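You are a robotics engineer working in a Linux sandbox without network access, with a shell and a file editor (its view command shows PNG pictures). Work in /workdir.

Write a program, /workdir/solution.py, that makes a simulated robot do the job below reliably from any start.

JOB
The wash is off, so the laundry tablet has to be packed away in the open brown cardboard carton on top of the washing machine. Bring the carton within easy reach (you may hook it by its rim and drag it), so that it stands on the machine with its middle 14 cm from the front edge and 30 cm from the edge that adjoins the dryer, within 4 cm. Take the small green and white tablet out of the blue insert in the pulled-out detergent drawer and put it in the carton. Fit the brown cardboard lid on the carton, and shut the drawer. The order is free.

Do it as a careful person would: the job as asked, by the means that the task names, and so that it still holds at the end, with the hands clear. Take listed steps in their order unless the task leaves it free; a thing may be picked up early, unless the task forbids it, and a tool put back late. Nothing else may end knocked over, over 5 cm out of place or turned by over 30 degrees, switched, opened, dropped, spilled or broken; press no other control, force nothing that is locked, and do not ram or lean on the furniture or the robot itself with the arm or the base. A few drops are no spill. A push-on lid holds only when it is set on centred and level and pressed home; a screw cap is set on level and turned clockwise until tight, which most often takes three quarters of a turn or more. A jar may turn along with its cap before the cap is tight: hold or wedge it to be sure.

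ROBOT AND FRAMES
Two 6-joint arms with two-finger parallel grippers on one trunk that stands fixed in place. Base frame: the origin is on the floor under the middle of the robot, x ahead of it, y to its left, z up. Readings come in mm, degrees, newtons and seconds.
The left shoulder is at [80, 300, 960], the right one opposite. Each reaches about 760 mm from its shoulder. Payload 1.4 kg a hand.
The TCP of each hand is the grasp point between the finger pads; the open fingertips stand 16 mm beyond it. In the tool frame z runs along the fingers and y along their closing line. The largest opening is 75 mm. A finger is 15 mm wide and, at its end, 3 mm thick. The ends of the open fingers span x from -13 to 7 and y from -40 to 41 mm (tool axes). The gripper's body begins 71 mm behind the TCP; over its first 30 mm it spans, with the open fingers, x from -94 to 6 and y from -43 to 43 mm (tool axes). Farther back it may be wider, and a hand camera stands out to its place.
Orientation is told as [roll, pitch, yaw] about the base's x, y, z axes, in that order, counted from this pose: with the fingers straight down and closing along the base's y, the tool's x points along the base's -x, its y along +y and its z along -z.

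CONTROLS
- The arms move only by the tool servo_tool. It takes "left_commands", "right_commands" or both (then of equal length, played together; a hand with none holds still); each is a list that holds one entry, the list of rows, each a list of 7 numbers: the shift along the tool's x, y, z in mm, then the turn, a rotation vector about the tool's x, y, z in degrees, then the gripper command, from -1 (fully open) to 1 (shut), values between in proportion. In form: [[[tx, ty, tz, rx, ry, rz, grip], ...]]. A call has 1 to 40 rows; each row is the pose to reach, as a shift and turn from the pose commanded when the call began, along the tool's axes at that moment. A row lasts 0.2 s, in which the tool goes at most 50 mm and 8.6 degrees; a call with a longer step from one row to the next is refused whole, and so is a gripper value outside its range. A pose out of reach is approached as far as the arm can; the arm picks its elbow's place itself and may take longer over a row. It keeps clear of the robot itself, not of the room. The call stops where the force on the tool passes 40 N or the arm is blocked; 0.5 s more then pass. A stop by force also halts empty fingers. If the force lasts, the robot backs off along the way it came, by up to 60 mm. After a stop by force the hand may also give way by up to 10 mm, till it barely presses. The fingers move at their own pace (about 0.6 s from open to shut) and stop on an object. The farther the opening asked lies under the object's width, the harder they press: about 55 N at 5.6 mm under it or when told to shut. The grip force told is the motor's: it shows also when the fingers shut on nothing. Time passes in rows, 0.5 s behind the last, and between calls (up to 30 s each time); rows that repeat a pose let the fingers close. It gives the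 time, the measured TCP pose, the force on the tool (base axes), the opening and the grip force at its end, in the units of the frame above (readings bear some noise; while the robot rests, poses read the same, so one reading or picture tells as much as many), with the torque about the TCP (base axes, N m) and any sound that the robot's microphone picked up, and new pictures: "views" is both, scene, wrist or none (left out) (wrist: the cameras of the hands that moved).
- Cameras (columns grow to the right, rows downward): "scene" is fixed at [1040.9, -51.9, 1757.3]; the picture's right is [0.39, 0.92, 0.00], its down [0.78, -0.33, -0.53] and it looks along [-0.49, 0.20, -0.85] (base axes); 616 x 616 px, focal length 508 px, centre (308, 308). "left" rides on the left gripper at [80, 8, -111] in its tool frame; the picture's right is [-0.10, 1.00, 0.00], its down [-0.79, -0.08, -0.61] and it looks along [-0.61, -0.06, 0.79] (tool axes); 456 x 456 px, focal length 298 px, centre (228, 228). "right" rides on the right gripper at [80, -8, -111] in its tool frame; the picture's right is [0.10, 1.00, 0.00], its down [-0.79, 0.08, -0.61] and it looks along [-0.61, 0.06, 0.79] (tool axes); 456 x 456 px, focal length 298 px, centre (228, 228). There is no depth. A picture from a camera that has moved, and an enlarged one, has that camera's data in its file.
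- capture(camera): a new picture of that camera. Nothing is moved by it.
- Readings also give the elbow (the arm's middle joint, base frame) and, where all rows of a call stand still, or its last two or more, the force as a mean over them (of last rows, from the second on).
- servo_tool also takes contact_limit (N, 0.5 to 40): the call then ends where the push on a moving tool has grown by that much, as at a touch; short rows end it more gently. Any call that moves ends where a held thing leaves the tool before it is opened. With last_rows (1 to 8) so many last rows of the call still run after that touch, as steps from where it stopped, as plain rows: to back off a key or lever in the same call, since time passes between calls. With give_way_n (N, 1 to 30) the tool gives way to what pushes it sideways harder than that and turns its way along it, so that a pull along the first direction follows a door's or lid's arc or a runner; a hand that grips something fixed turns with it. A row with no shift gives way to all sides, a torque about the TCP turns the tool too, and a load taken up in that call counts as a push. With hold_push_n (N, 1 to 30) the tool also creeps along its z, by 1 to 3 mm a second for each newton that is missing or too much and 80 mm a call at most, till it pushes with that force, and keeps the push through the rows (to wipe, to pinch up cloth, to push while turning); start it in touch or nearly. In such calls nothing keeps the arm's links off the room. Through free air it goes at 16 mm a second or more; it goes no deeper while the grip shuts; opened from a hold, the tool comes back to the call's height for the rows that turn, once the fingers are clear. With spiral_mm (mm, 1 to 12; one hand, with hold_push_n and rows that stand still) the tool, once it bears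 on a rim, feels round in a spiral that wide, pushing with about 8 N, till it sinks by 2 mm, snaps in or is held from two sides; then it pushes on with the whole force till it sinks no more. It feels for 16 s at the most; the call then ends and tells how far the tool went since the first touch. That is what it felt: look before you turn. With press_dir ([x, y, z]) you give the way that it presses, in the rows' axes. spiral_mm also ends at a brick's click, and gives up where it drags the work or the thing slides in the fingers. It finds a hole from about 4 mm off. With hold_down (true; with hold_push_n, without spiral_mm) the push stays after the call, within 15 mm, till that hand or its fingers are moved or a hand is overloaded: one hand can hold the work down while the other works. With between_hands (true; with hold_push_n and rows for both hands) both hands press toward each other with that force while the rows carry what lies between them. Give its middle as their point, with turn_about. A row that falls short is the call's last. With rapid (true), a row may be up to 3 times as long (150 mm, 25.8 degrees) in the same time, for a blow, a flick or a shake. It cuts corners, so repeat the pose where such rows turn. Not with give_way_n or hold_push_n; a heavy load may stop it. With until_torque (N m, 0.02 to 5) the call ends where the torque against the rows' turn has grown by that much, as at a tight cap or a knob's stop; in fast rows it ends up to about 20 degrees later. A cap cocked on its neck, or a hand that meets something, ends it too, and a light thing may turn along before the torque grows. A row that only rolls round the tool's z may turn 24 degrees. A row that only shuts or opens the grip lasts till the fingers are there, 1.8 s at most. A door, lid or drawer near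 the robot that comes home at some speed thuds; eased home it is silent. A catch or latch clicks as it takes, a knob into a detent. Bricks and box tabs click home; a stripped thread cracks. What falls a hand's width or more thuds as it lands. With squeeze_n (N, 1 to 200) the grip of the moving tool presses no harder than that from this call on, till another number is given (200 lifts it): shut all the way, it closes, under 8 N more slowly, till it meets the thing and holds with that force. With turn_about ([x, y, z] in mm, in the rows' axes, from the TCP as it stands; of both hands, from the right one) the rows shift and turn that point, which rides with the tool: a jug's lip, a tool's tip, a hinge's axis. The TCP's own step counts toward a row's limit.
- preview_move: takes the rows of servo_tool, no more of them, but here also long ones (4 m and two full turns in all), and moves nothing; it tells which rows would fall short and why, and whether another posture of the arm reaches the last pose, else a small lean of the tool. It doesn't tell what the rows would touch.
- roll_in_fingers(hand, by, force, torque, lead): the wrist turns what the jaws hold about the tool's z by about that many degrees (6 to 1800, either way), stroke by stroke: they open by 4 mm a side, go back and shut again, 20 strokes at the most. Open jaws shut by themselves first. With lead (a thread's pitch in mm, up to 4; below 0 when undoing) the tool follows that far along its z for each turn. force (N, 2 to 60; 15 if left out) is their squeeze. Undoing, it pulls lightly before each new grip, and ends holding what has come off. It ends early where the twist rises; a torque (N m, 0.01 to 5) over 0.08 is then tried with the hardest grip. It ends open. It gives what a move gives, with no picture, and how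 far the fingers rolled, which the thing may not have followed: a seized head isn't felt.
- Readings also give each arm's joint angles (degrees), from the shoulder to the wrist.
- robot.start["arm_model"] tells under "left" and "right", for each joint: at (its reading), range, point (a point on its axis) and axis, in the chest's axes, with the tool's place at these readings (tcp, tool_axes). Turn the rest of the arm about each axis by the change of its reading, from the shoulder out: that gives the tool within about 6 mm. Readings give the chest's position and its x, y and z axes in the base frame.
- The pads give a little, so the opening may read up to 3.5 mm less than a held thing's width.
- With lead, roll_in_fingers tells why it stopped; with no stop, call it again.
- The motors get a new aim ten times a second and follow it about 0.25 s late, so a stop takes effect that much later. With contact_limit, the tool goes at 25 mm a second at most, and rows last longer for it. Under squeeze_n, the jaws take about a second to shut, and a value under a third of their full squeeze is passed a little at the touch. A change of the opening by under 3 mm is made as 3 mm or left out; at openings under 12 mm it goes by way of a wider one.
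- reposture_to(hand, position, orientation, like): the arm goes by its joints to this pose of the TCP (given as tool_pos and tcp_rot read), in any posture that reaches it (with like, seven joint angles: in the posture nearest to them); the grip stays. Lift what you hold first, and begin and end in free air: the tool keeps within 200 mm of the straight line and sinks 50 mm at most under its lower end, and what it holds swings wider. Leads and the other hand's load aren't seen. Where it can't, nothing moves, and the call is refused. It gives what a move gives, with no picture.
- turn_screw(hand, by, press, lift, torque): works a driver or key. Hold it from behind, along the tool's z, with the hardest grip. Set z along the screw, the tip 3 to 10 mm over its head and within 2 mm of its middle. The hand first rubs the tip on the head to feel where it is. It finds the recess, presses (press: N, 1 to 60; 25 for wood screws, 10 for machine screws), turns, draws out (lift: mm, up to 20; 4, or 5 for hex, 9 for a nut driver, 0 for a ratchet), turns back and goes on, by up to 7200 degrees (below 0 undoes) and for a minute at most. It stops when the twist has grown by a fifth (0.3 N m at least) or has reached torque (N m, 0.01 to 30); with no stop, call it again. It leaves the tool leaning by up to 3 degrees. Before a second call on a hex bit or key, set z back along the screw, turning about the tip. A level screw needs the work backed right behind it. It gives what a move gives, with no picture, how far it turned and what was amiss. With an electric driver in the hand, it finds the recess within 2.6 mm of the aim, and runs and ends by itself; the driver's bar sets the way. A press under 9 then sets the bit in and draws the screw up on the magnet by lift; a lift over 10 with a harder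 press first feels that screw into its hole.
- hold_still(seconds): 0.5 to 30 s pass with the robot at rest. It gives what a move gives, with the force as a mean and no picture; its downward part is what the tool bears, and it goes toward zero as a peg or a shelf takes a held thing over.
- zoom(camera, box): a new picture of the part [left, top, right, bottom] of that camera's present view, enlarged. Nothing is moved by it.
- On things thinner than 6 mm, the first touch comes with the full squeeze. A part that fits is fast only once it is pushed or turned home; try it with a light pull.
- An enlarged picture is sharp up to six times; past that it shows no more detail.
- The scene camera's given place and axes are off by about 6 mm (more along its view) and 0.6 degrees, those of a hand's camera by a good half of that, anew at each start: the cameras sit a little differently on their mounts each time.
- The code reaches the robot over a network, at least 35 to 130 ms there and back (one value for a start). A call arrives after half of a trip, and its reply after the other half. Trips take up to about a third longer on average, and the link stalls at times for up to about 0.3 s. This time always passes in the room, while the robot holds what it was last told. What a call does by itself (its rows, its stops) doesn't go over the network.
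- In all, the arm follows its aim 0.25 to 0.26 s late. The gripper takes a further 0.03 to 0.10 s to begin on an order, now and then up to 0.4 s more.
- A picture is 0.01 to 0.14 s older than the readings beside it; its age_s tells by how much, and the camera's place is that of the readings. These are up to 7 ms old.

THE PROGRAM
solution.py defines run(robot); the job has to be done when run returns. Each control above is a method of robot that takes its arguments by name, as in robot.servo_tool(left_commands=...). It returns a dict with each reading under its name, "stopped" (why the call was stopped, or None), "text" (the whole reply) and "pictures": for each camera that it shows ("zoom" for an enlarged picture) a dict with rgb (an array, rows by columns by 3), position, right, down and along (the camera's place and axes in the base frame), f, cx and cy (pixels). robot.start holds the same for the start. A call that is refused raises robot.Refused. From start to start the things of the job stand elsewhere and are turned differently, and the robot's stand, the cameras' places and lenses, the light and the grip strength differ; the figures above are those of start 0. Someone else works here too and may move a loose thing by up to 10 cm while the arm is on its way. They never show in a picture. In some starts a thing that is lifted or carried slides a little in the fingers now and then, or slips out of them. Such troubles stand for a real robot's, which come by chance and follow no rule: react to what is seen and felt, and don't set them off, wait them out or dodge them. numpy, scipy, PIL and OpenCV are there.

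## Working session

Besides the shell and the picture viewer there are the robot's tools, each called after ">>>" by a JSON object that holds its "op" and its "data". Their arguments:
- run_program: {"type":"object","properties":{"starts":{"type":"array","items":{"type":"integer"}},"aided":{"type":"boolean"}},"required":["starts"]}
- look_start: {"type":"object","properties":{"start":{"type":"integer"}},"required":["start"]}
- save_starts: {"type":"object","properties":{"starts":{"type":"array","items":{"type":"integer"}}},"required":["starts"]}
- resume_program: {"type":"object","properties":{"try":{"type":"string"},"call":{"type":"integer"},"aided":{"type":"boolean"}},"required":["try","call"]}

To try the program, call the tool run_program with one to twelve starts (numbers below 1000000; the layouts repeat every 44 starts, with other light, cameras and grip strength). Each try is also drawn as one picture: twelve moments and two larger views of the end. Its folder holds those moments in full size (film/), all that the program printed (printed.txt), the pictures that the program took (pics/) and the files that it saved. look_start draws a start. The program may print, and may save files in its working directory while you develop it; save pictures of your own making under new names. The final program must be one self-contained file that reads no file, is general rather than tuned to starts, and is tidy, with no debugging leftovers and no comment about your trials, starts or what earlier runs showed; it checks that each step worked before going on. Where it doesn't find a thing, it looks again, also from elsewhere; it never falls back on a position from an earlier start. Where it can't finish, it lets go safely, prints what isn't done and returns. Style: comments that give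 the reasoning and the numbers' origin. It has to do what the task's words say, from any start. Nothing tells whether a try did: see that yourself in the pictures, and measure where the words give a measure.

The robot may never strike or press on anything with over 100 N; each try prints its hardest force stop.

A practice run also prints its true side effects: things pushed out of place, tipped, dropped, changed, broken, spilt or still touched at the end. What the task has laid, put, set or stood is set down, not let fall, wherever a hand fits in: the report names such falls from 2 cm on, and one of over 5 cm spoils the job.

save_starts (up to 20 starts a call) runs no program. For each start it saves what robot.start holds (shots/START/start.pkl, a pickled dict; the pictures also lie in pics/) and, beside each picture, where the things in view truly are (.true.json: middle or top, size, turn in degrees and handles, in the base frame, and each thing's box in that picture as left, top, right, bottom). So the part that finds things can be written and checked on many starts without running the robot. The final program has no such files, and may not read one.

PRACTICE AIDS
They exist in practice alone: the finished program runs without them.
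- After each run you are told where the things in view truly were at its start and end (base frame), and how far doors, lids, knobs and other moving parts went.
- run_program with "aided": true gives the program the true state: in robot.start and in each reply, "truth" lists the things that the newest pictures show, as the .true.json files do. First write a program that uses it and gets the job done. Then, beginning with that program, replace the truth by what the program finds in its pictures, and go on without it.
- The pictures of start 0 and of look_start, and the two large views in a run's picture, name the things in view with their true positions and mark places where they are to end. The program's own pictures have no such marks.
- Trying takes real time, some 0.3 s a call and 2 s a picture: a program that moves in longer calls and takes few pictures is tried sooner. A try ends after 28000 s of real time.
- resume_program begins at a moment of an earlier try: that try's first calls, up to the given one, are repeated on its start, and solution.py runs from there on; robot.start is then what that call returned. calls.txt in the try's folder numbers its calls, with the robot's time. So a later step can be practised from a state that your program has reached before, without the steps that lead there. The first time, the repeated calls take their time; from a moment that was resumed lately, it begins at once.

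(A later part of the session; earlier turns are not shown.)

```bash
cd /workdir; wc -l src/*.py; cat src/10_head.py src/20_arm.py
```

```text
   160 src/10_head.py
   128 src/20_arm.py
   355 src/30_vision.py
   180 src/40_motion.py
   395 src/50_scene.py
   385 src/60_plan.py
   474 src/70_job.py
  2077 total
"""Pack the laundry tablet away in the carton on the washing machine.

The scene camera finds the machine, the carton, the lid, the soap and the tablet by fitting
their outlines to the picture.  Every hand pose is then chosen by a search over a kinematic
and a collision model of the arms, so nothing depends on where the robot stands.

The lid is wider than the grip and lies closed side up.  It is therefore slid part way over an
edge of the machine and taken there between its top and the foot of its skirt.  It has only 1 mm
of play on the carton, less than the soft arms can keep to, so the carton itself guides it: the
lid is laid on overhanging toward the hand, drawn sideways against one wall till its skirt falls
over the other too, and then pushed home like a sliding lid.

Lengths are in mm and angles in degrees.  A pose is a 4 x 4 matrix; stacks of them are worked
on at once.
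"""
import itertools
from collections import namedtuple
from contextlib import contextmanager, suppress

import cv2
import numpy as np
from scipy.ndimage import gaussian_filter1d
from scipy.spatial.transform import Rotation

# Outer sizes of the loose things; each thing's frame lies at its middle.
CARTON = np.array([192.0, 132.0, 96.0])
LID = np.array([200.0, 140.0, 25.0])
SOAP = np.array([80.0, 52.0, 28.0])
TABLET = np.array([40.0, 28.0, 18.0])
INSERT = np.array([110.0, 110.0, 46.0])
CARD = 3.0                                  # thickness of the cardboard
BEVEL = 1.8                                 # its folds are round, so a top face ends this much sooner

# The machine's frame lies on the floor under the middle of the pulled-out insert; x runs along
# the front toward the dryer and y toward the wall.  Figures are triangulated from pictures.
TOP = 850.0                                 # height of the machine's top
RIM = TOP + CARTON[2]
LEFT, RIGHT, FRONT, BACK = -103.0, 473.0, 85.0, 554.0
SHOULDER = 98.0                             # the front edge is rounded; the flat top begins here
WALL = 600.0
INSERT_FLOOR, INSERT_RIM, INSERT_HALF = 745.0, 745.0 + INSERT[2], INSERT[0] / 2
PANEL_FACE, PANEL_TOP, PANEL_HALF = -83.0, 819.0, 85.0      # the open drawer's front
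DRAWER_TRAVEL = 170.0
GOAL = np.array([RIGHT + 6 - 300, SHOULDER + 140])          # 6: that edge is rounded too
GOAL_TOLERANCE = 40.0

# The robot's own cross beam, and its camera pole and column (x, radius, from z, to z).
BEAM = np.array([[-80.0, -434.0, 793.0], [161.0, 434.0, 859.0]])
POSTS = ((-46.0, 26.0, 900.0, 1400.0), (0.0, 85.0, 300.0, 600.0))
HANDS = ("left", "right")


class Setback(Exception):
    """A step didn't work out; the job looks again and plans anew."""


class Stopped(Setback):
    """A move was cut short by a force, or by the loss of what was held."""


class Unseen(Setback):
    """Something isn't to be seen; the arms make way for another look."""


# ---------------------------------------------------------------- poses

def shift(x=0.0, y=0.0, z=0.0):
    x, y, z = np.broadcast_arrays(x, y, z)
    pose = np.tile(np.eye(4), x.shape + (1, 1))
    pose[..., :3, 3] = np.stack([x, y, z], -1)
    return pose


def turn(axis, angle):
    angle = np.radians(angle)
    i, j = {"x": (1, 2), "y": (2, 0), "z": (0, 1)}[axis]
    pose = np.tile(np.eye(4), np.shape(angle) + (1, 1))
    pose[..., i, i] = pose[..., j, j] = np.cos(angle)
    pose[..., j, i] = np.sin(angle)
    pose[..., i, j] = -np.sin(angle)
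    return pose


def moved(vector):
    return shift(*np.moveaxis(np.asarray(vector, float), -1, 0))


def standing(x, y, z, yaw):
    return shift(x, y, z) @ turn("z", yaw)


def inverse(pose):
    back = np.swapaxes(pose, -1, -2).copy()
    back[..., 3, :3] = 0
    back[..., :3, 3] = -np.einsum("...ji,...j->...i", pose[..., :3, :3], pose[..., :3, 3])
    return back


def placed(pose, points):
    return np.asarray(points, float) @ np.swapaxes(pose[..., :3, :3], -1, -2) + pose[..., None, :3, 3]


def nudged(pose, step):
    """The pose shifted by step[:3] and turned about its own origin by step[3:], in base axes."""
    out = pose.copy()
    out[:3, :3] = Rotation.from_rotvec(step[3:], degrees=True).as_matrix() @ pose[:3, :3]
    out[:3, 3] += step[:3]
    return out


def step_between(a, b):
    spin = Rotation.from_matrix(b[:3, :3] @ a[:3, :3].T).as_rotvec(degrees=True)
    return np.concatenate([b[:3, 3] - a[:3, 3], spin])


def yaw_of(pose):
    return np.degrees(np.arctan2(pose[..., 1, 0], pose[..., 0, 0]))


def tilt_of(pose):
    return np.degrees(np.arccos(np.clip(pose[..., 2, 2], -1, 1)))


def wrapped(angle, period=360.0):
    return (angle + period / 2) % period - period / 2


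def norm(vectors):
    return np.linalg.norm(vectors, axis=-1)


def combinations(*axes):
    return [grid.ravel() for grid in np.meshgrid(*axes, indexing="ij")]


def corners(size):
    return np.array(list(itertools.product((-0.5, 0.5), repeat=3))) * size


DOWN = np.diag([-1.0, 1.0, -1.0, 1.0])      # the tool's axes at roll, pitch, yaw = 0


def pointing(heading, dip, roll=0.0):
    """Tool axes with the fingers along a heading, dipped below the level and rolled about z."""
    return turn("z", heading) @ turn("y", np.subtract(dip, 90)) @ DOWN @ turn("z", roll)


SEAT = shift(z=(CARTON[2] - LID[2]) / 2 + CARD)             # the seated lid in the carton's frame
SKIRT = LID[2] - CARD


def askew(fall, offset, lift=0.0):
    """The lid off its seat, in the carton's frame; fall and offset are level vectors.

    It slopes by fall across the carton and lies lift above the rim at its lowest side or corner.
    """
    slope = np.degrees(np.arctan(fall / (CARTON - np.abs(offset))))
    corner = np.sign(fall) * CARTON / 2 + [0, 0, LID[2] / 2 - CARD]
    return (SEAT @ moved(corner + [0, 0, lift]) @ turn("y", slope[..., 0]) @ turn("x", -slope[..., 1])
            @ moved(offset - corner))
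# ---------------------------------------------------------------- the arm's model

# Link lengths and offsets, read off robot.start["arm_model"].
UPPER_ARM, FOREARM, FOREARM_BEND, WRIST_LINK = 264.0, 252.2, 13.8, 74.2
HAND_LENGTH, FINGER_OFFSET, SHOULDER_OFFSET = 166.0, 44.6, 20.0
TIP = 16.0                                  # the fingertips stand this far beyond the TCP
WIDEST = 75.0
HAND_CAMERA = shift(80, 0, -111) @ turn("y", -38) @ turn("z", 90)       # in the tool's frame
# Joints as used here: swing, shoulder, elbow, wrist pitch, wrist yaw, roll; left-turning for
# both arms.  The elbow stays bent and the wrist yaw short of its singular ends.
JOINT_LOW = np.array([-140.0, -80.0, 32.0, -88.0, -76.0, -118.0])
JOINT_HIGH = np.array([140.0, 118.0, 170.0, 88.0, 76.0, 118.0])


def arm_base(hand):
    return np.array([60.0, 300.0 if hand == "left" else -300.0, 960.0])


def bearing(hand, point):
    away = point - arm_base(hand)
    return np.degrees(np.arctan2(away[..., 1], away[..., 0]))


def arm_frames(hand, joints):
    """Frames at the elbow, the wrist's pitch axis, its yaw axis and the TCP."""
    swing, shoulder, elbow, pitch, yaw, roll = np.moveaxis(joints, -1, 0)
    at_elbow = (moved(arm_base(hand)) @ turn("z", swing) @ shift(SHOULDER_OFFSET)
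                @ turn("y", shoulder) @ shift(z=UPPER_ARM))
    at_pitch = at_elbow @ turn("y", elbow - FOREARM_BEND) @ shift(z=FOREARM)
    at_yaw = at_pitch @ turn("y", pitch + FOREARM_BEND) @ shift(z=WRIST_LINK)
    tool = at_yaw @ turn("x", -yaw) @ turn("z", roll) @ shift(FINGER_OFFSET, 0, HAND_LENGTH)
    return at_elbow, at_pitch, at_yaw, tool


def arm_joints(hand, tool):
    """The joints for a tool pose (elbow up); out of reach, those of the stretched arm toward it."""
    wrist = placed(tool, [[-FINGER_OFFSET, 0, -HAND_LENGTH]])[..., 0, :] - arm_base(hand)
    swing = np.degrees(np.arctan2(wrist[..., 1], wrist[..., 0]))
    local = turn("z", -swing) @ tool
    yaw = np.degrees(np.arcsin(np.clip(local[..., 1, 2], -1, 1)))
    slope = np.arctan2(local[..., 0, 2], local[..., 2, 2]) % (2 * np.pi)
    out = norm(wrist[..., :2]) - SHOULDER_OFFSET - WRIST_LINK * np.sin(slope)
    up = wrist[..., 2] - WRIST_LINK * np.cos(slope)
    bend = np.arccos(np.clip((out ** 2 + up ** 2 - UPPER_ARM ** 2 - FOREARM ** 2)
                             / (2 * UPPER_ARM * FOREARM), -1, 0.99))
    shoulder = np.degrees(np.arctan2(out, up) - np.arctan2(FOREARM * np.sin(bend),
                                                           UPPER_ARM + FOREARM * np.cos(bend)))
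    elbow, slope = np.degrees(bend) + FOREARM_BEND, np.degrees(slope)
    roll = yaw_of(turn("x", yaw) @ turn("y", -slope) @ local)
    return np.stack([swing, shoulder, elbow, slope - shoulder - elbow, yaw, roll], -1)


def joint_slack(joints):
    """Degrees to the nearest limit.  The elbow's last ones gain little reach, so 2 mm count as one."""
    reach_left = (UPPER_ARM + FOREARM) * (1 - np.cos(np.radians(joints[..., 2] - FOREARM_BEND) / 2))
    return np.minimum(np.minimum(joints - JOINT_LOW, JOINT_HIGH - joints).min(-1), (reach_left - 6) / 2)


# The hand as balls (x, y, z, radius) in the tool's frame, sized from enlarged pictures.  A finger
# is a flat plate inside and a wedge outside; its y counts from the inner face.
FINGER_BALLS = np.array([[-1, 2, 13, 3], [-3, 4, 4, 5], [0, 6, -8, 6], [-11, 5, -8, 6],
                         [-2, 8, -22, 8], [-19, 6, -22, 7], [-4, 10, -36, 10], [-30, 7, -37, 9],
                         [-5, 13, -52, 12], [-30, 10, -52, 11], [-55, 8, -53, 10], [-82, 7, -56, 10]], float)
BODY_BALLS = np.array([[x, y, -78, 17] for x in (-10, -44, -78) for y in (-27, 27)]
                      + [[-45, 0, z, 32] for z in (-105, -140, -175)]
                      + [[10, 0, -122, 10], [35, 0, -122, 10], [58, 0, -122, 10], [84, 0, -122, 19]], float)
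FINGERS = range(2 * len(FINGER_BALLS))      # where these lie among an arm's balls
FINGER_ENDS = [i + k * len(FINGER_BALLS) for k in (0, 1) for i in range(6)]


def hand_balls(gap):
    finger = FINGER_BALLS + [0, gap / 2, 0, 0]
    return np.vstack([finger, finger * [1, -1, 1, 1], BODY_BALLS])


def arm_balls(hand, joints, gap):
    """Centres and radii of the balls that fill the hand and the arm."""
    at_elbow, at_pitch, at_yaw, tool = arm_frames(hand, joints)
    parts = [(tool, hand_balls(gap)),
             (at_yaw, np.array([[-62, 0, -5, 44.0]])),
             (at_pitch, np.array([[0, 0, 0, 46], [0, 0, -65, 36], [0, 0, -125, 38], [0, 0, -185, 42.0]])),
             (at_elbow, np.array([[0, 0, 0, 58], [0, 0, -70, 40], [0, 0, -140, 38.0]]))]
    return (np.concatenate([placed(frame, balls[:, :3]) for frame, balls in parts], -2),
            np.concatenate([balls[:, 3] for _, balls in parts]))


# ---------------------------------------------------------------- obstacles

def block(low, high, frame=np.eye(4)):
    """An obstacle: the pose of a box's middle and its size."""
    low, high = np.array(low, float), np.array(high, float)
    return frame @ moved((low + high) / 2), high - low


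def hollow(pose, size, wall):
    """The four walls and the floor of an open box."""
    x, y, z = size / 2
    return [block(low, high, pose) for low, high in (
        ((-x, -y, -z), (wall - x, y, z)), ((x - wall, -y, -z), (x, y, z)),
        ((-x, -y, -z), (x, wall - y, z)), ((-x, y - wall, -z), (x, y, z)),
        ((-x, -y, -z), (x, y, wall - z)))]


def distance_to(blocks, points):
    """Distance of points (..., n, 3) from the nearest block, negative inside."""
    flat = np.ascontiguousarray(np.insert(np.float32(points).reshape(-1, 3), 3, 1, 1).T)
    nearest = np.full(flat.shape[1], np.inf, np.float32)
    for pose, size in blocks:
        over = np.abs(np.float32(inverse(pose)[:3]) @ flat) - np.float32(size[:, None] / 2)
        distance = np.sqrt((np.maximum(over, 0) ** 2).sum(0)) + np.minimum(over.max(0), 0)
        nearest = np.minimum(nearest, distance)
    return nearest.reshape(points.shape[:-1])


def hand_room(tools, blocks, gap, skip=()):
    """The least distance of the hand alone from the blocks."""
    balls = np.delete(hand_balls(gap), list(skip), 0)
    return (distance_to(blocks, placed(tools, balls[:, :3])) - balls[:, 3]).min(-1)


def footprint_gap(pose_a, size_a, pose_b, size_b):
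    """The widest gap along any side's normal between two upright boxes, negative if they overlap."""
    gaps = []
    for one, size, other, other_size in ((pose_a, size_a, pose_b, size_b), (pose_b, size_b, pose_a, size_a)):
        seen = inverse(one) @ other
        reach = np.abs(seen[..., :2, :3]) @ (other_size / 2)
        gaps.append((np.abs(seen[..., :2, 3]) - reach - size[:2] / 2).max(-1))
    return np.maximum(*gaps)
```

```bash
cd /workdir; cat src/40_motion.py
```

```text
# ---------------------------------------------------------------- moving

def tight(margin, roomy):
    """The cost of a margin: 0 from roomy on, 10 at none, infinite below."""
    return np.where(margin >= 0, 10 * np.maximum(1 - margin / roomy, 0) ** 2, np.inf)


class Link:
    """The robot, and its latest readings."""

    def __init__(self, robot):
        self.robot, self.readings = robot, robot.start

    def call(self, name, **arguments):
        try:
            reply = getattr(self.robot, name)(**arguments)
        except self.robot.Refused as refusal:
            raise Setback(f"{name} was refused: {refusal}")
        if "left_tool_pos" in reply:
            self.readings = reply
        return reply


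class Arm:
    """One arm.  Rows count from the commanded pose, which isn't read back, so it is kept here."""

    def __init__(self, link, hand):
        self.link, self.hand = link, hand
        self.aim, self.gap = self.pose, min(self.opening, WIDEST)
        self.load = np.zeros((0, 4))        # balls in the tool's frame that fill what is carried
        self.trail = [self.aim]             # the poses commanded since the hand was last in free air
        self.shunned = np.zeros((0, 6))     # joints at which something went wrong

    @property
    def pose(self):
        roll, pitch, yaw = self.link.readings[self.hand + "_tcp_rot"]
        return (moved(self.link.readings[self.hand + "_tool_pos"])
                @ turn("z", yaw) @ turn("y", pitch) @ turn("x", roll) @ DOWN)

    @property
    def opening(self):
        return self.link.readings[self.hand + "_finger_gap"]

    @property
    def force(self):
        return np.array(self.link.readings[self.hand + "_wrist_force"])

    @property
    def holding(self):
        return self.gap == 0 and self.opening > 8

    def failure(self, reason, kind=Setback):
        """A setback to be raised; later plans keep away from this posture if they can."""
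        self.shunned = np.vstack([self.shunned, arm_joints(self.hand, self.pose)])
        return kind(reason)

    def balls(self):
        return arm_balls(self.hand, arm_joints(self.hand, self.pose), self.opening)

    def play(self, poses, **options):
        """Runs through the poses, one a row, and gives the last reply."""
        # A row beyond the arm's stretch would end the call, so it is drawn in.
        poses = arm_frames(self.hand, arm_joints(self.hand, np.array(poses)))[3]
        for first in range(0, len(poses), 40):
            part = poses[first:first + 40]
            steps = inverse(self.aim) @ part
            rows = np.column_stack([steps[:, :3, 3], Rotation.from_matrix(steps[:, :3, :3]).as_rotvec(degrees=True),
                                    np.full(len(part), 1 - 2 * self.gap / WIDEST)])
            reply = self.link.call("servo_tool", **{self.hand + "_commands": [rows.tolist()]}, **options)
            fell_short = "out of reach" in reply["text"] and norm(part[-1, :3, 3] - self.pose[:3, 3]) > 35
            if reply["stopped"] or fell_short:
                self.aim = self.pose
                raise self.failure(reply["stopped"] or "the hand fell short", Stopped)
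            self.aim = part[-1]
            self.trail += list(part)
        return reply

    def glide(self, *goals, pace=10.0):
        """Goes straight from pose to pose, by pace mm a row at most."""
        poses = [self.aim]
        for goal in goals:
            start, step = poses[-1], step_between(poses[-1], goal)
            count = int(max(norm(step[:3]) / pace, norm(step[3:]) / min(pace / 4, 7))) + 1
            poses += [nudged(start, step * (i + 1) / count) for i in range(count)]
        return self.play(poses[1:])

    def offset(self, goal):
        """The command for a goal near by: it keeps the present lead of the command over the tool."""
        return nudged(goal, step_between(self.pose, self.aim))

    def settle(self, goal, within=2.5, at_worst=13.0):
        """Takes out what the soft joints left over; far out and loaded they sag by up to 25 mm."""
        for _ in range(3):
            miss = step_between(self.pose, goal)
            if norm(miss[:3]) < within and norm(miss[3:]) < within / 2:
                return
            aim = nudged(self.aim, 0.85 * miss)
            lead = aim[:3, 3] - goal[:3, 3]
            self.glide(moved(lead * (32 / max(norm(lead), 32) - 1)) @ aim)
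        if norm(goal[:3, 3] - self.pose[:3, 3]) > at_worst:
            raise self.failure("something holds the hand back")

    def reach(self, *goals):
        """Goes slowly through poses near by and settles on the last."""
        self.glide(*(self.offset(goal) for goal in goals), pace=8)
        self.settle(goals[-1])

    def grip(self, gap, **options):
        self.gap = gap
        return self.play([self.aim], **options)

    def clearance(self, joints, blocks, gap, skip=()):
        """The least distance of the arm from the blocks."""
        centres, radii = arm_balls(self.hand, joints, gap)
        radii[list(skip)] = -1000
        return (distance_to(blocks, centres) - radii).min(-1)

    def laden_clearance(self, joints, blocks):
        """The same with the fingers as they are, and with what they carry."""
        load = distance_to(blocks, placed(arm_frames(self.hand, joints)[3], self.load[:, :3])) - self.load[:, 3]
        return np.minimum(self.clearance(joints, blocks, self.gap), load.min(-1, initial=np.inf))

    def rate(self, paths, blocks, gap, spare, slack=0.0, skip=()):
        """A cost for each path (..., poses, 4, 4): 0 if it is roomy, infinite if it can't be run.

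        It needs spare mm to all blocks and slack degrees to all joint limits.
        """
        joints = arm_joints(self.hand, paths)
        free = joint_slack(joints).min(-1) - slack
        able = (free > 0) & (np.abs(np.diff(joints, axis=-2)).max((-2, -1), initial=0) < 70)
        cost = np.where(able, tight(free, 20), np.inf)
        for failed in self.shunned:
            cost += 20 * (np.abs(joints - failed).max(-1) < 10).any(-1)
        if blocks and able.any():
            cost[able] += tight(self.clearance(joints[able], blocks, gap, skip).min(-1) - spare, 15)
        return cost

    def routes(self, start, goal):
        """Ways from joints to joints, the likeliest first: straight up and over, swung over, at random."""
        heights = np.array([0, 40, 80, 130])
        raised = arm_joints(self.hand, shift(z=heights) @ arm_frames(self.hand, np.array([[start], [goal]]))[3])
        for a, b in sorted(itertools.product(range(len(heights)), repeat=2), key=sum):
            yield np.array([start, raised[0, a], raised[1, b], goal])
        lift = np.array([0, -1.0, 0, 0, 0, 0])
        for a, b in sorted(itertools.product((0, 10, 18, 30, 45), repeat=2), key=sum):
            yield np.array([start, start + a * lift, goal + b * lift, goal])
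        rng = np.random.default_rng(0)
        for width in np.linspace(5, 35, 400):
            yield np.array([start, *(end + width * (lift + 0.7 * rng.normal(size=6)) for end in (start, goal)), goal])

    def travel(self, goal, blocks, pace=36.0):
        """Goes to a pose through free air, with 18 mm to spare except near the two ends."""
        ends = arm_joints(self.hand, np.array([self.aim, goal]))
        spare = self.laden_clearance(ends, blocks)
        low, high = np.minimum(JOINT_LOW, ends.min(0)), np.maximum(JOINT_HIGH, ends.max(0))
        for route in self.routes(*ends):
            route = np.clip(route, low, high)
            joints = np.concatenate([np.linspace(a, b, int(np.abs(b - a).max() / 1.5) + 2)
                                     for a, b in zip(route, route[1:])])
            poses = arm_frames(self.hand, joints)[3]
            way = np.cumsum(np.append(0, norm(np.diff(poses[:, :3, 3], axis=0))))
            needed = np.minimum(18, np.minimum(spare[0] + 0.15 * way, spare[1] + 0.15 * (way[-1] - way)) - 3)
            if (self.laden_clearance(joints, blocks) >= needed).all():
                break
        else:
            raise Setback(f"the {self.hand} arm has no clear way")
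        rows = []
        for a, b in zip(route, route[1:]):
            count = 1
            while np.abs(b - a).max() > 0.01:
                leg = arm_frames(self.hand, np.linspace(a, b, count + 1))[3]
                steps = np.array([step_between(p, q) for p, q in zip(leg, leg[1:])])
                if norm(steps[:, :3]).max() < pace and norm(steps[:, 3:]).max() < pace / 4.5:
                    rows += [*leg[1:], leg[-1]]             # the repeated row keeps the corner
                    break
                count += 1
        try:
            self.play(rows or [goal])
        finally:
            self.trail = [self.aim]
```

```bash
cd /workdir; cat src/60_plan.py
```

```text
# ---------------------------------------------------------------- planning

# A plan for one hand: its cost, the arm, and the tool's poses in their order.
Plan = namedtuple("Plan", "cost arm poses")
NO_PLAN = Plan(np.inf, None, None)

WALL_GAP = 50.0                             # opening round the carton's wall: 24 mm a side
LID_GAP = 62.0                              # and round the lid's edge: 18 mm a side
LID_BITE = 19.0                             # how far the fingertips reach in under and over the lid
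OVERHANG = 30.0                             # of the lid as it is laid on: the finger stays outside
NUDGE_GAP = 16.0                            # two tips, one over the other, can't both miss a skirt
STAND_OFF = 16.0                            # the fingertips may truly be this far ahead of their reading
NEAR_GOAL, GOOD_ENOUGH = 25.0, 32.0         # the rest of the 40 mm is for the errors of measuring
NEAR_STAGE = 17.0
ROOMY = 16.0                                # a plan that costs less has about half its margins to spare


def cheapest(arm, paths, cost):
    if not cost.size:
        return NO_PLAN
    best = np.unravel_index(np.argmin(cost), cost.shape)
    return Plan(cost[best], arm, paths[best])


def cheapest_few(cost, most=None):
    """The places of the finite costs, the cheapest first."""
    return np.argsort(cost)[:np.isfinite(cost).sum()][:most]


def best_of(plans):
    return min(plans, key=lambda plan: plan.cost, default=NO_PLAN)


def backed(tools, back, up):
    return shift(z=up) @ tools @ shift(z=-back)


def tip_at(spots, axes, inset=0.0):
    """Tool poses that put the point inset mm behind the fingertips on the spots."""
    return moved(spots) @ axes @ shift(z=inset - TIP)


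def wall_grasps():
    """Pinches of the carton's walls in its frame, the TCP 13 mm under the rim, and their costs."""
    side, along, slant, roll = combinations((0, 90, 180, 270), np.linspace(-1, 1, 9), np.arange(21, 160, 6), (0, 180))
    length, width = (np.where(side % 180, CARTON[1 - i], CARTON[i]) / 2 for i in (0, 1))
    grasps = (turn("z", side) @ shift(along * (length - 24), width - CARD / 2, CARTON[2] / 2 - 13)
              @ pointing(0, slant, roll))
    room = hand_room(grasps, hollow(np.eye(4), CARTON, CARD), WALL_GAP)
    cost = tight(room - 6, 12) + 2 * along ** 2 + np.abs(slant - 90) / 25
    return grasps[np.isfinite(cost)], cost[np.isfinite(cost)]


def lid_grasps():
    """Pinches of the lid's edge in its frame: the grasps, the way out through that edge, and costs."""
    edge, along, slant, roll = combinations((0, 90, 180, 270), (-1, -0.7, -0.35, 0, 0.35, 0.7, 1),
                                            np.arange(-45, 46, 15), (-90, 90))
    depth, length = (np.where(edge % 180, LID[1 - i], LID[i]) / 2 for i in (0, 1))
    frame = turn("z", edge)
    grasps = frame @ shift(depth, along * (length - 14)) @ pointing(180 + slant, 0, roll) @ shift(z=LID_BITE - TIP)
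    out = frame[:, :3, 0].round()
    room = hand_room(askew(0 * out, OVERHANG * out) @ grasps, hollow(np.eye(4), CARTON, CARD), WIDEST)
    cost = (tight(room - 5, 6) + tight(hand_room(grasps, [(np.eye(4), LID)], LID[2], FINGERS) - 12, 10)
            + (slant / 20) ** 2 + 4 * along ** 2)
    good = np.isfinite(cost)
    return grasps[good], out[good], cost[good]


def lid_fittings(out):
    """The four ways (..., 4, stages, 4, 4) to lay on the lid held toward out, in the carton's frame.

    It leans to one side by more than the skirt's height and comes down 14 mm beyond that wall.
    It is drawn 8 mm past the touch, which pulls the carton square, and levelled while the pull
    goes on, so that the other skirt passes its wall.  The far skirt lies on the rim throughout.
    """
    lean, beyond, lift = np.array([(25, 14, 50), (25, 14, 7), (25, -8, 7), (0, -22, 1)]).T[..., None]
    out = out[..., None, None, :] * np.array([1, 1, -1, -1])[:, None, None]
    side = np.cross([0, 0, 1], out) * np.array([1, -1, 1, -1])[:, None, None]
    lids = askew(10 * out + lean * side, OVERHANG * out + beyond * side)
    return shift(z=lift[:, 0]) @ lids @ turn("z", np.array([[0], [0], [180], [180]]))


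class Planner:
    """Searches hand poses and places for the things.  It moves nothing."""

    def __init__(self, scene, arms):
        self.scene, self.arms = scene, list(arms.values())
        self.wall_grasps, self.lid_grasps = wall_grasps(), lid_grasps()

    def on_machine(self, x, y, height, yaw):
        """Upright poses at places in the machine's frame; the yaw counts in the base frame."""
        x, y = np.broadcast_arrays(x, y)
        return standing(*placed(self.scene.machine, np.stack([x, y, 0 * x + height], -1)).T, yaw)

    def rest(self, arm):
        """Folded poses clear of the work, those first that hide the least of it from the camera."""
        scene = self.scene
        swing, shoulder, elbow = combinations(np.arange(-100, 101, 20.0), (-50, -30, -10), (105, 130))
        joints = np.stack([swing, shoulder, elbow, 0 * swing + 70, 0 * swing, 0 * swing], -1)
        x, y, z = combinations(np.linspace(LEFT - 40, RIGHT - 40, 9), np.linspace(-40, BACK - 20, 9), (TOP - 40, RIM))
        work = placed(scene.machine, np.stack([x, y, z], -1))
        centres, radii = arm_balls(arm.hand, joints, WIDEST)
        apart = (norm(centres[:, :, None] - work) - radii[:, None]).min((1, 2))
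        cost = (200 * scene.hidden(centres, radii, work) + np.abs(swing) / 25 + tight(apart, 200)
                + tight(arm.clearance(joints, scene.blocks(arm), WIDEST) - 25, 30))
        return arm_frames(arm.hand, joints[cheapest_few(cost)])[3]

    # -- sliding and dragging

    def slide(self, way):
        """A shut fingertip on the lid, which is to go a way: its poses from pressing to lifting."""
        scene = self.scene
        x, y = combinations(np.linspace(-1, 1, 5) * (LID[0] / 2 - 22), np.linspace(-1, 1, 5) * (LID[1] / 2 - 20))
        borne = np.array([scene.footing(way[[0, len(way) // 2, -1]], LID, load).min() for load in zip(x, y)])
        spots, cost = np.stack([x, y, 0 * x + LID[2] / 2], -1), np.hypot(x, y) / 12 + tight(borne - 15, 25)
        if scene.covered and len(way) > 1:
            # Friction alone hardly moves the shut carton, so the tip had best hang over its trailing edge.
            back = (inverse(way[-1]) @ way[0])[:3, 3] * [1, 1, 0]
            rays = placed(turn("z", np.arange(-30, 31, 10)), [back / norm(back)])[:, 0]
            reach = np.abs(rays / (LID / 2 + 13))
            square = np.abs(back / norm(back))[np.argmax(reach, -1)]
            spots = np.vstack([spots, rays / reach.max(-1)[:, None] + [0, 0, LID[2] / 2 - 5]])
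            cost = np.append(cost + 100, np.abs(np.arange(-30, 31, 10)) / 4 + tight(square - 0.6, 0.4))
        spot, aside, dip, roll = combinations(cheapest_few(cost), (-25, 0, 25), (78, 65, 52, 40, 31, 24), (0, 90, -90))
        spots = np.swapaxes(placed(way, spots[spot]), 0, 1)
        cost = cost[spot] + ((78 - dip) / 14) ** 2 + np.abs(aside) / 25 + np.abs(roll) / 45
        plans = []
        for arm in self.arms:
            heading = bearing(arm.hand, spots[:, len(way) // 2]) + aside
            touch = tip_at(spots, pointing(heading, dip, roll)[:, None])
            paths = np.concatenate([shift(z=40) @ touch[:, :1], touch, shift(z=30) @ touch[:, -1:]], 1)
            bent = tip_at(spots[:, 0], pointing(heading, dip - 6, roll))        # the wrist gives as it presses
            above = hand_room(bent, [(way[0], LID)], 0, FINGER_ENDS)
            blocks = scene.blocks(arm, lid=False, carton=not scene.covered)
            plans.append(cheapest(arm, paths, cost + tight(above - 3, 10)
                                  + arm.rate(paths[:, ::2], blocks, 0, 12, skip=FINGER_ENDS)))
        return best_of(plans)

    def drag(self, way):
        """A pinch of the carton's wall that takes it a way: its poses from above it to above it."""
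        grasps, cost = self.wall_grasps
        held = way @ grasps[:, None]
        paths = np.concatenate([backed(held[:, :1], 55, 12), held, backed(held[:, -1:], 55, 12)], 1)
        return best_of(cheapest(arm, paths, cost + arm.rate(paths[:, ::2], self.scene.blocks(arm, carton=False),
                                                            WALL_GAP, 12)) for arm in self.arms)

    # -- the tablet

    def peek(self, point):
        """A pose from which a hand's camera looks down on a point, as steeply as the arm allows."""
        plans = []
        for arm in self.arms:
            back, aside, height, dip, roll = combinations(np.arange(0, 201, 40), (-60, 0, 60), (170, 230, 290),
                                                          np.arange(30, 121, 15), (0, 60, -60, 100, -100))
            frame = moved(point) @ turn("z", bearing(arm.hand, point))
            tools = frame @ shift(-back, aside, height) @ pointing(0, dip, roll) @ moved(-HAND_CAMERA[:3, 3])
            sight = placed(inverse(tools @ HAND_CAMERA), [point])[:, 0]
            off_axis = np.degrees(np.arccos(sight[:, 2] / norm(sight)))
            # The fingers fill the lower part of the picture.
            cost = 40 * np.hypot(back, aside) / height + tight(27 - off_axis, 12) + height / 100 + 20 * (sight[:, 1] > 0)
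            tools, cost = tools[np.isfinite(cost), None], cost[np.isfinite(cost)]
            plans.append(cheapest(arm, tools, cost + arm.rate(tools, self.scene.blocks(arm), WIDEST, 25)))
        return best_of(plans)

    def pick_tablet(self, arm, tablet):
        """Above the tablet and round it, the tips 2 mm over the floor; with the width taken and the play."""
        scene = self.scene
        way, skew, dip, lean = combinations((0, 90, 180, 270), (-24, -12, 0, 12, 24), np.arange(40, 115, 6), (-12, 0, 12))
        grasps = tablet @ pointing(way + skew, dip) @ turn("x", lean) @ shift(z=7 - TIP)
        paths = np.stack([backed(grasps, 30, 35), backed(grasps, 12, 14), grasps], 1)
        cost = (skew / 12) ** 2 + (lean / 6) ** 2 + ((dip - 90) / 20) ** 2
        floor = tablet[2, 3] - TABLET[2] / 2
        # The floor that the tablet lies on is meant to be neared, so the blocks end below it.
        blocks = [(pose @ shift(z=-12) if abs(pose[2, 3] + size[2] / 2 - floor) < 4 else pose, size)
                  for pose, size in scene.blocks(arm)]
        options = []
        for across, play in itertools.product((0, 1), (26, 20, 15)):
            chosen = way % 180 == 90 * (1 - across)
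            rating = arm.rate(paths[chosen], blocks, TABLET[across] + play, 2) + (26 - play) ** 2 / 20
            options.append((cheapest(arm, paths[chosen], cost[chosen] + rating), TABLET[across], play))
        return min(options, key=lambda option: option[0].cost)

    def put_tablet(self, arm, carton, gap, margin=0.0):
        """From above the rim down to the carton's floor.  Far out the hand has to come in flatter."""
        walls = hollow(carton, CARTON, CARD)[:4]
        x, y, aside, dip, roll = combinations(np.linspace(-60, 60, 7), np.linspace(-26, 26, 5), np.linspace(-30, 30, 5),
                                              (46, 52, 58, 65, 74, 84), np.linspace(-90, 90, 9))
        spots = placed(carton, np.stack([x, y, 0 * x + CARD + 18 - CARTON[2] / 2], -1))
        frames = moved(spots) @ turn("z", bearing(arm.hand, spots) + aside)
        ends = frames @ pointing(0, dip, roll) @ shift(z=7 - TIP)
        cost = arm.rate(ends[:, None], [], gap, 0, margin) + np.hypot(x, y) / 30 + np.abs(roll) / 45
        able = np.isfinite(cost)
        cost[able] += tight(hand_room(ends[able], walls, gap) - 8 - margin, 15)
        i, back, flatter = combinations(cheapest_few(cost, 40), (0, 25, 50), (0, 12, 24, 36))
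        up = np.linspace(1, 0, 5)[:, None]
        paths = np.swapaxes(frames[i] @ shift(-back * up, 0, 114 * up) @ pointing(0, dip[i] - flatter * up, roll[i])
                            @ shift(z=7 - TIP), 0, 1)
        cost = (cost[i] / 2 + flatter / 14 + tight(hand_room(paths, walls, gap).min(-1) - 8 - margin, 15)
                + arm.rate(paths, self.scene.blocks(arm, carton=False), gap, 10, margin, FINGER_ENDS))
        return cheapest(arm, paths, cost)

    def relay_tablet(self, pick, gap, other):
        """From above down to a free place on the machine's top where the other hand can take it."""
        scene, arm = self.scene, pick.arm
        x, y, yaw = combinations(np.arange(LEFT + 45, RIGHT - 40, 25), np.arange(SHOULDER + 45, 400, 25), np.arange(0, 360, 20))
        places = self.on_machine(x, y, TOP + TABLET[2] / 2, yaw)
        things = [(scene.carton, CARTON), (scene.lid, LID)] + [scene.soap] * (scene.soap is not None)
        cost = (tight(distance_to(things, places[:, :3, 3]) - 45, 40)
                + tight(640 - norm(places[:, :2, 3] - arm_base(other.hand)[:2]), 250))
        places, cost = places[np.isfinite(cost)], cost[np.isfinite(cost)]
        paths = shift(z=np.array([55, 25, 3])) @ (places @ inverse(scene.tablet) @ pick.poses[-1])[:, None]
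        cost += arm.rate(paths, scene.blocks(arm), gap, 10, skip=FINGERS)
        for i in cheapest_few(cost, 30):
            if self.pick_tablet(other, places[i])[0].cost < 25:
                return paths[i]
        return None

    def packing_way(self, pickers, relay=None):
        """A way for the carton to a place near its goal where the tablet can be set down in it."""
        scene = self.scene
        stage = scene.local(scene.stage)
        x, y, twist = combinations(stage[0] + np.arange(-224, 161, 32), stage[1] + np.arange(-64, 241, 32),
                                   (0, -30, 30, -60, 60))
        places = self.on_machine(x, y, TOP + CARTON[2] / 2, yaw_of(scene.carton) + twist)
        reach = np.min([norm(places[:, :2, 3] - arm_base(arm.hand)[:2]) for arm, _ in pickers], 0)
        cost = (np.minimum(scene.off_stage(places), 60) / 6 + scene.off_stage(places) / 60 + np.abs(twist) / 15
                + norm(places[:, :2, 3] - scene.carton[:2, 3]) / 60 + tight(640 - reach, 90)
                + tight(scene.footing(places, CARTON) - 40, 20)
                + tight(footprint_gap(places, CARTON, scene.lid, LID) - 15, 15))
        if relay is not None:
            cost += tight(footprint_gap(places, CARTON, relay[-1], 0 * TABLET) - 55, 20)
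        for i in cheapest_few(cost, 200):
            way = scene.way(scene.carton, places[i], CARTON, (scene.lid, LID))
            if (way is not None and any(self.put_tablet(arm, places[i], gap, 3).cost < ROOMY + 4 for arm, gap in pickers)
                    and np.isfinite(self.drag(way[:6]).cost)):
                return way
        return None

    def clearing_way(self):
        """A way for the lid to the machine's front left, where it leaves the carton room."""
        scene = self.scene
        x, y = combinations(np.arange(-60, 41, 20.0), np.arange(170, 300, 20.0))
        places = self.on_machine(x, y, TOP + LID[2] / 2, yaw_of(scene.lid))
        cost = x / 4 + y / 8 + tight(scene.footing(places, LID) - 35, 20)
        for i in cheapest_few(cost):
            if norm(places[i, :2, 3] - scene.lid[:2, 3]) < 30:
                break
            way = scene.way(scene.lid, places[i], LID, (scene.carton, CARTON))
            if way is not None and np.isfinite(self.slide(way[:6]).cost):
                return way
        return None

    # -- the drawer

    def push_drawer(self):
        """A shut fingertip on the panel, beside or over the handle: before it, on it, and home."""
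        scene = self.scene
        spot, aside, dip, roll = combinations(range(3), np.arange(-70, 71, 10), np.arange(0, 71, 10), np.arange(-90, 91, 30))
        x, z = np.array([(-64, 790), (0, 801), (64, 790)])[spot].T
        axes = pointing(90 + aside, dip, roll)
        home = scene.machine @ tip_at(np.stack([x, 0 * x + PANEL_FACE + DRAWER_TRAVEL, z], -1), axes)
        back = np.array([scene.drawer_out + 30, scene.drawer_out, scene.drawer_out / 2, 0])
        paths = moved(-back[:, None] * scene.machine[:3, 1]) @ home[:, None]
        # A push across the fingers bends the soft wrist, so they should point along the runners.
        cost = 40 * (1 - axes[:, 1, 2]) + np.abs(x) / 40 + np.abs(roll) / 90
        cost += tight(hand_room(home, scene.drawer_blocks(0)[1:], 0) - 3, 8)
        cost += tight(hand_room(home, scene.blocks(self.arms[0], drawer=False)[:1], 0, FINGER_ENDS) - 6, 15)
        paths, cost = paths[np.isfinite(cost)], cost[np.isfinite(cost)]
        return best_of(cheapest(arm, paths, cost + arm.rate(paths, scene.blocks(arm, drawer=False), 0, 6, skip=FINGER_ENDS))
                       for arm in self.arms)

    # -- the lid

    def lid_picks(self, arm, lids, margin):
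        """For each place of the lid and each grasp: the poses to look from, before it, on it and lifted,
        and a cost.  Till the hand's camera has looked, the lower finger stays above the machine."""
        grasps, _, cost = self.lid_grasps
        dips = np.array([3.0, 12.0])
        tools = shift(z=3) @ lids[:, None, None] @ grasps[:, None] @ turn("x", np.outer(grasps[:, 2, 1], dips))
        paths = np.stack([backed(tools, 50, 50), backed(tools, 45, 0), tools, backed(tools, 0, 45)], -3)
        rating = np.full(tools.shape[:3], np.inf)
        over = self.scene.inset((tools @ shift(z=TIP))[..., :3, 3]) < -8
        blocks = self.scene.blocks(arm, lid=False, carton=False)
        rating[over] = 2 * arm.rate(paths[over], blocks, LID_GAP, 3 + margin, margin)
        rating += dips / 4
        best = np.argmin(rating, -1)
        return np.take_along_axis(paths, best[..., None, None, None, None], 2)[:, :, 0], rating.min(-1) + cost

    def nudge(self, carton, lid, out, length):
        """Fingertips that push the lid's skirt on one side in by a length: clear of it, close, and done."""
        along, aside, dip, roll = combinations((-0.25, 0, 0.25), np.arange(-105, 106, 15), (4, 12, 22, 34, 48, 62), (-90, 90))
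        cost = 60 * along ** 2 + (aside / 25) ** 2 + (dip / 18) ** 2
        # A lid that is turned on the carton is pushed toward the end that stands out.
        along = np.clip(along - 0.15 * wrapped(yaw_of(lid) - yaw_of(carton), 180), -0.7, 0.7)
        inward = -carton[:3, :3] @ out
        lid = lid @ turn("z", 180 * (lid[:3, 0] @ carton[:3, 0] < 0))
        spots = placed(lid, (out + along[:, None] * np.cross([0, 0, 1], out)) * LID / 2)
        axes = pointing(np.degrees(np.arctan2(inward[1], inward[0])) + aside, dip, roll)
        # Fingers that come from the side or from above touch with their flanks.
        touch = tip_at(spots - np.outer(10 * (1 - axes[:, :3, 2] @ inward), inward), axes)
        paths = moved(np.outer((-2 * STAND_OFF, -STAND_OFF, length), inward)) @ touch[:, None]
        cost += tight(hand_room(touch, [(lid, LID), (carton, CARTON)], NUDGE_GAP, FINGER_ENDS) - 5, 10)
        paths, cost = paths[np.isfinite(cost)], cost[np.isfinite(cost)]
        return best_of(cheapest(arm, paths, cost + arm.rate(paths, self.scene.blocks(arm, carton=False, lid=False),
                                                            NUDGE_GAP, 14)) for arm in self.arms)

    def seating_way(self, sides):
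        """A way for the lid, still askew and taking the carton along, to where a low side can be reached."""
        scene = self.scene
        x, y = combinations(np.arange(-20, 280, 30.0), np.arange(160, 470, 30.0))
        places = self.on_machine(x, y, TOP + CARTON[2] / 2, yaw_of(scene.carton))
        on_carton, steps = inverse(scene.carton) @ scene.lid, (inverse(scene.carton) @ places)[:, :3, 3]
        # Moved toward a low side, the lid would slide off.
        cost = (norm(steps) / 20 + tight(scene.footing(places, CARTON) - 45, 20)
                + tight(0.3 * norm(steps) - (steps @ np.transpose(sides)).max(-1), 1))
        for i in cheapest_few(cost):
            cost[i] += min(self.nudge(places[i], places[i] @ on_carton, side, 20).cost for side in sides)
        ways = (scene.way(scene.carton, places[i], CARTON, None) for i in cheapest_few(cost))
        return next((way @ on_carton for way in ways if way is not None), None)

    def lay_lid(self, arm, grasp, carton):
        """The lid's poses while it is laid on, so that it can be pushed home; None if there are none."""
        grasps, outs, _ = self.lid_grasps
        best, least = None, np.inf
        for lids in carton @ lid_fittings(outs[grasp]):
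            cost = arm.rate((lids @ grasps[grasp])[None], self.scene.blocks(arm, carton=False, lid=False), LID[2], 6)[0]
            if cost < least:
                # The lid overhangs toward out, and at first also toward the side that it leans to.
                first, last = (inverse(carton) @ lids[[0, -1]])[:, :3, 3] * [1, 1, 0]
                side = ((first - last) / norm(first - last)).round()
                out = np.cross([0, 0, 1], side) * np.sign(np.cross([0, 0, 1], side) @ last)
                after = carton @ moved(-18 * side - 8 * out)
                home, spare = (self.nudge(after, after @ askew(SKIRT * way, OVERHANG * way), way, OVERHANG).cost
                               for way in (out, side))
                cost += home + min(spare / 2, 8) + self.scene.off_goal(after) / 4
            if cost < least:
                best, least = lids, cost
        return best

    def lid_plans(self):
        """Where lid and carton should stand for one grasp to take the lid up and put it on.

        Yields the pick and the two places, the cheapest first; a place is None where the thing
        can stay.  Places yet to be reached get wider margins, since they are reached only roughly.
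        """
        scene = self.scene
        grasps, outs, _ = self.lid_grasps
        x, y = np.hstack([combinations(np.arange(-50, 151, 20.0), np.arange(124, 185, 10.0)),
                          combinations(np.arange(-77, -20, 10.0), np.arange(190, 460, 30.0))])
        lids = self.on_machine(x, y, TOP + LID[2] / 2, yaw_of(scene.lid))
        # A slide of a few mm would be lost in the arm's softness.
        worthwhile = (scene.footing(lids, LID) >= 23) & (norm(lids[:, :2, 3] - scene.lid[:2, 3]) > 15)
        lids = np.concatenate([[scene.lid], lids[worthwhile]])
        lid_cost = 20 + norm(lids[:, :2, 3] - scene.lid[:2, 3]) / 60 + tight(scene.footing(lids, LID) - 21, 20)
        lid_cost[0] = tight(scene.footing(scene.lid, LID) - 4, 1)
        # Failing all places at the stage, the lid is put on elsewhere and the shut carton moved.
        stage = scene.stage
        ring = [(0, 0), *itertools.product((10, 28, 56), range(0, 360, 60))]
        spot, twist = combinations(range(len(ring)), np.arange(-90, 90, 15.0))
        radius, way = np.array(ring)[spot].T
        spots = placed(moved(stage) @ turn("z", yaw_of(scene.machine) + way) @ shift(radius), [[0, 0, CARTON[2] / 2]])[:, 0]
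        cartons = np.concatenate([[scene.carton], standing(*spots.T, yaw_of(scene.carton) + twist)])
        off = scene.off_stage(cartons)
        carton_cost = (np.append(0, 20 + np.abs(twist) / 8) + off / 4 + 45 * (off > NEAR_STAGE)
                       + np.maximum(scene.beyond_goal(cartons), 0) + tight(scene.footing(cartons, CARTON) - 40, 10))
        apart = footprint_gap(lids[:, None], LID, cartons, CARTON) - 12
        apart[0, 0] += 8
        base = lid_cost[:, None] + carton_cost + tight(apart, 10)

        options = []
        for arm in self.arms:
            picks, pick_cost = (np.concatenate(parts) for parts in
                                zip(self.lid_picks(arm, lids[:1], 0), self.lid_picks(arm, lids[1:], 4)))
            useful = cheapest_few(pick_cost.min(0), 70)
            if not len(useful):
                continue
            paths = cartons[:, None, None, None] @ lid_fittings(outs[useful])[:, :, (0, 1, 3)] @ grasps[useful, None, None]
            slack = np.append(0, np.full(len(cartons) - 1, 6))[:, None, None]
            fit_cost = arm.rate(paths, scene.blocks(arm)[:1], LID[2], 8, slack).min(-1)
            total = pick_cost[:, None, useful] + fit_cost
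            for i, j in np.argwhere(np.isfinite(base + total.min(-1))):
                g = useful[np.argmin(total[i, j])]
                options.append((Plan(base[i, j] + total[i, j].min(), arm, picks[i, g]), g, i, j))
        for pick, g, i, j in sorted(options, key=lambda option: option[0].cost):
            yield pick, g, lids[i] if i else None, cartons[j] if j else None
```

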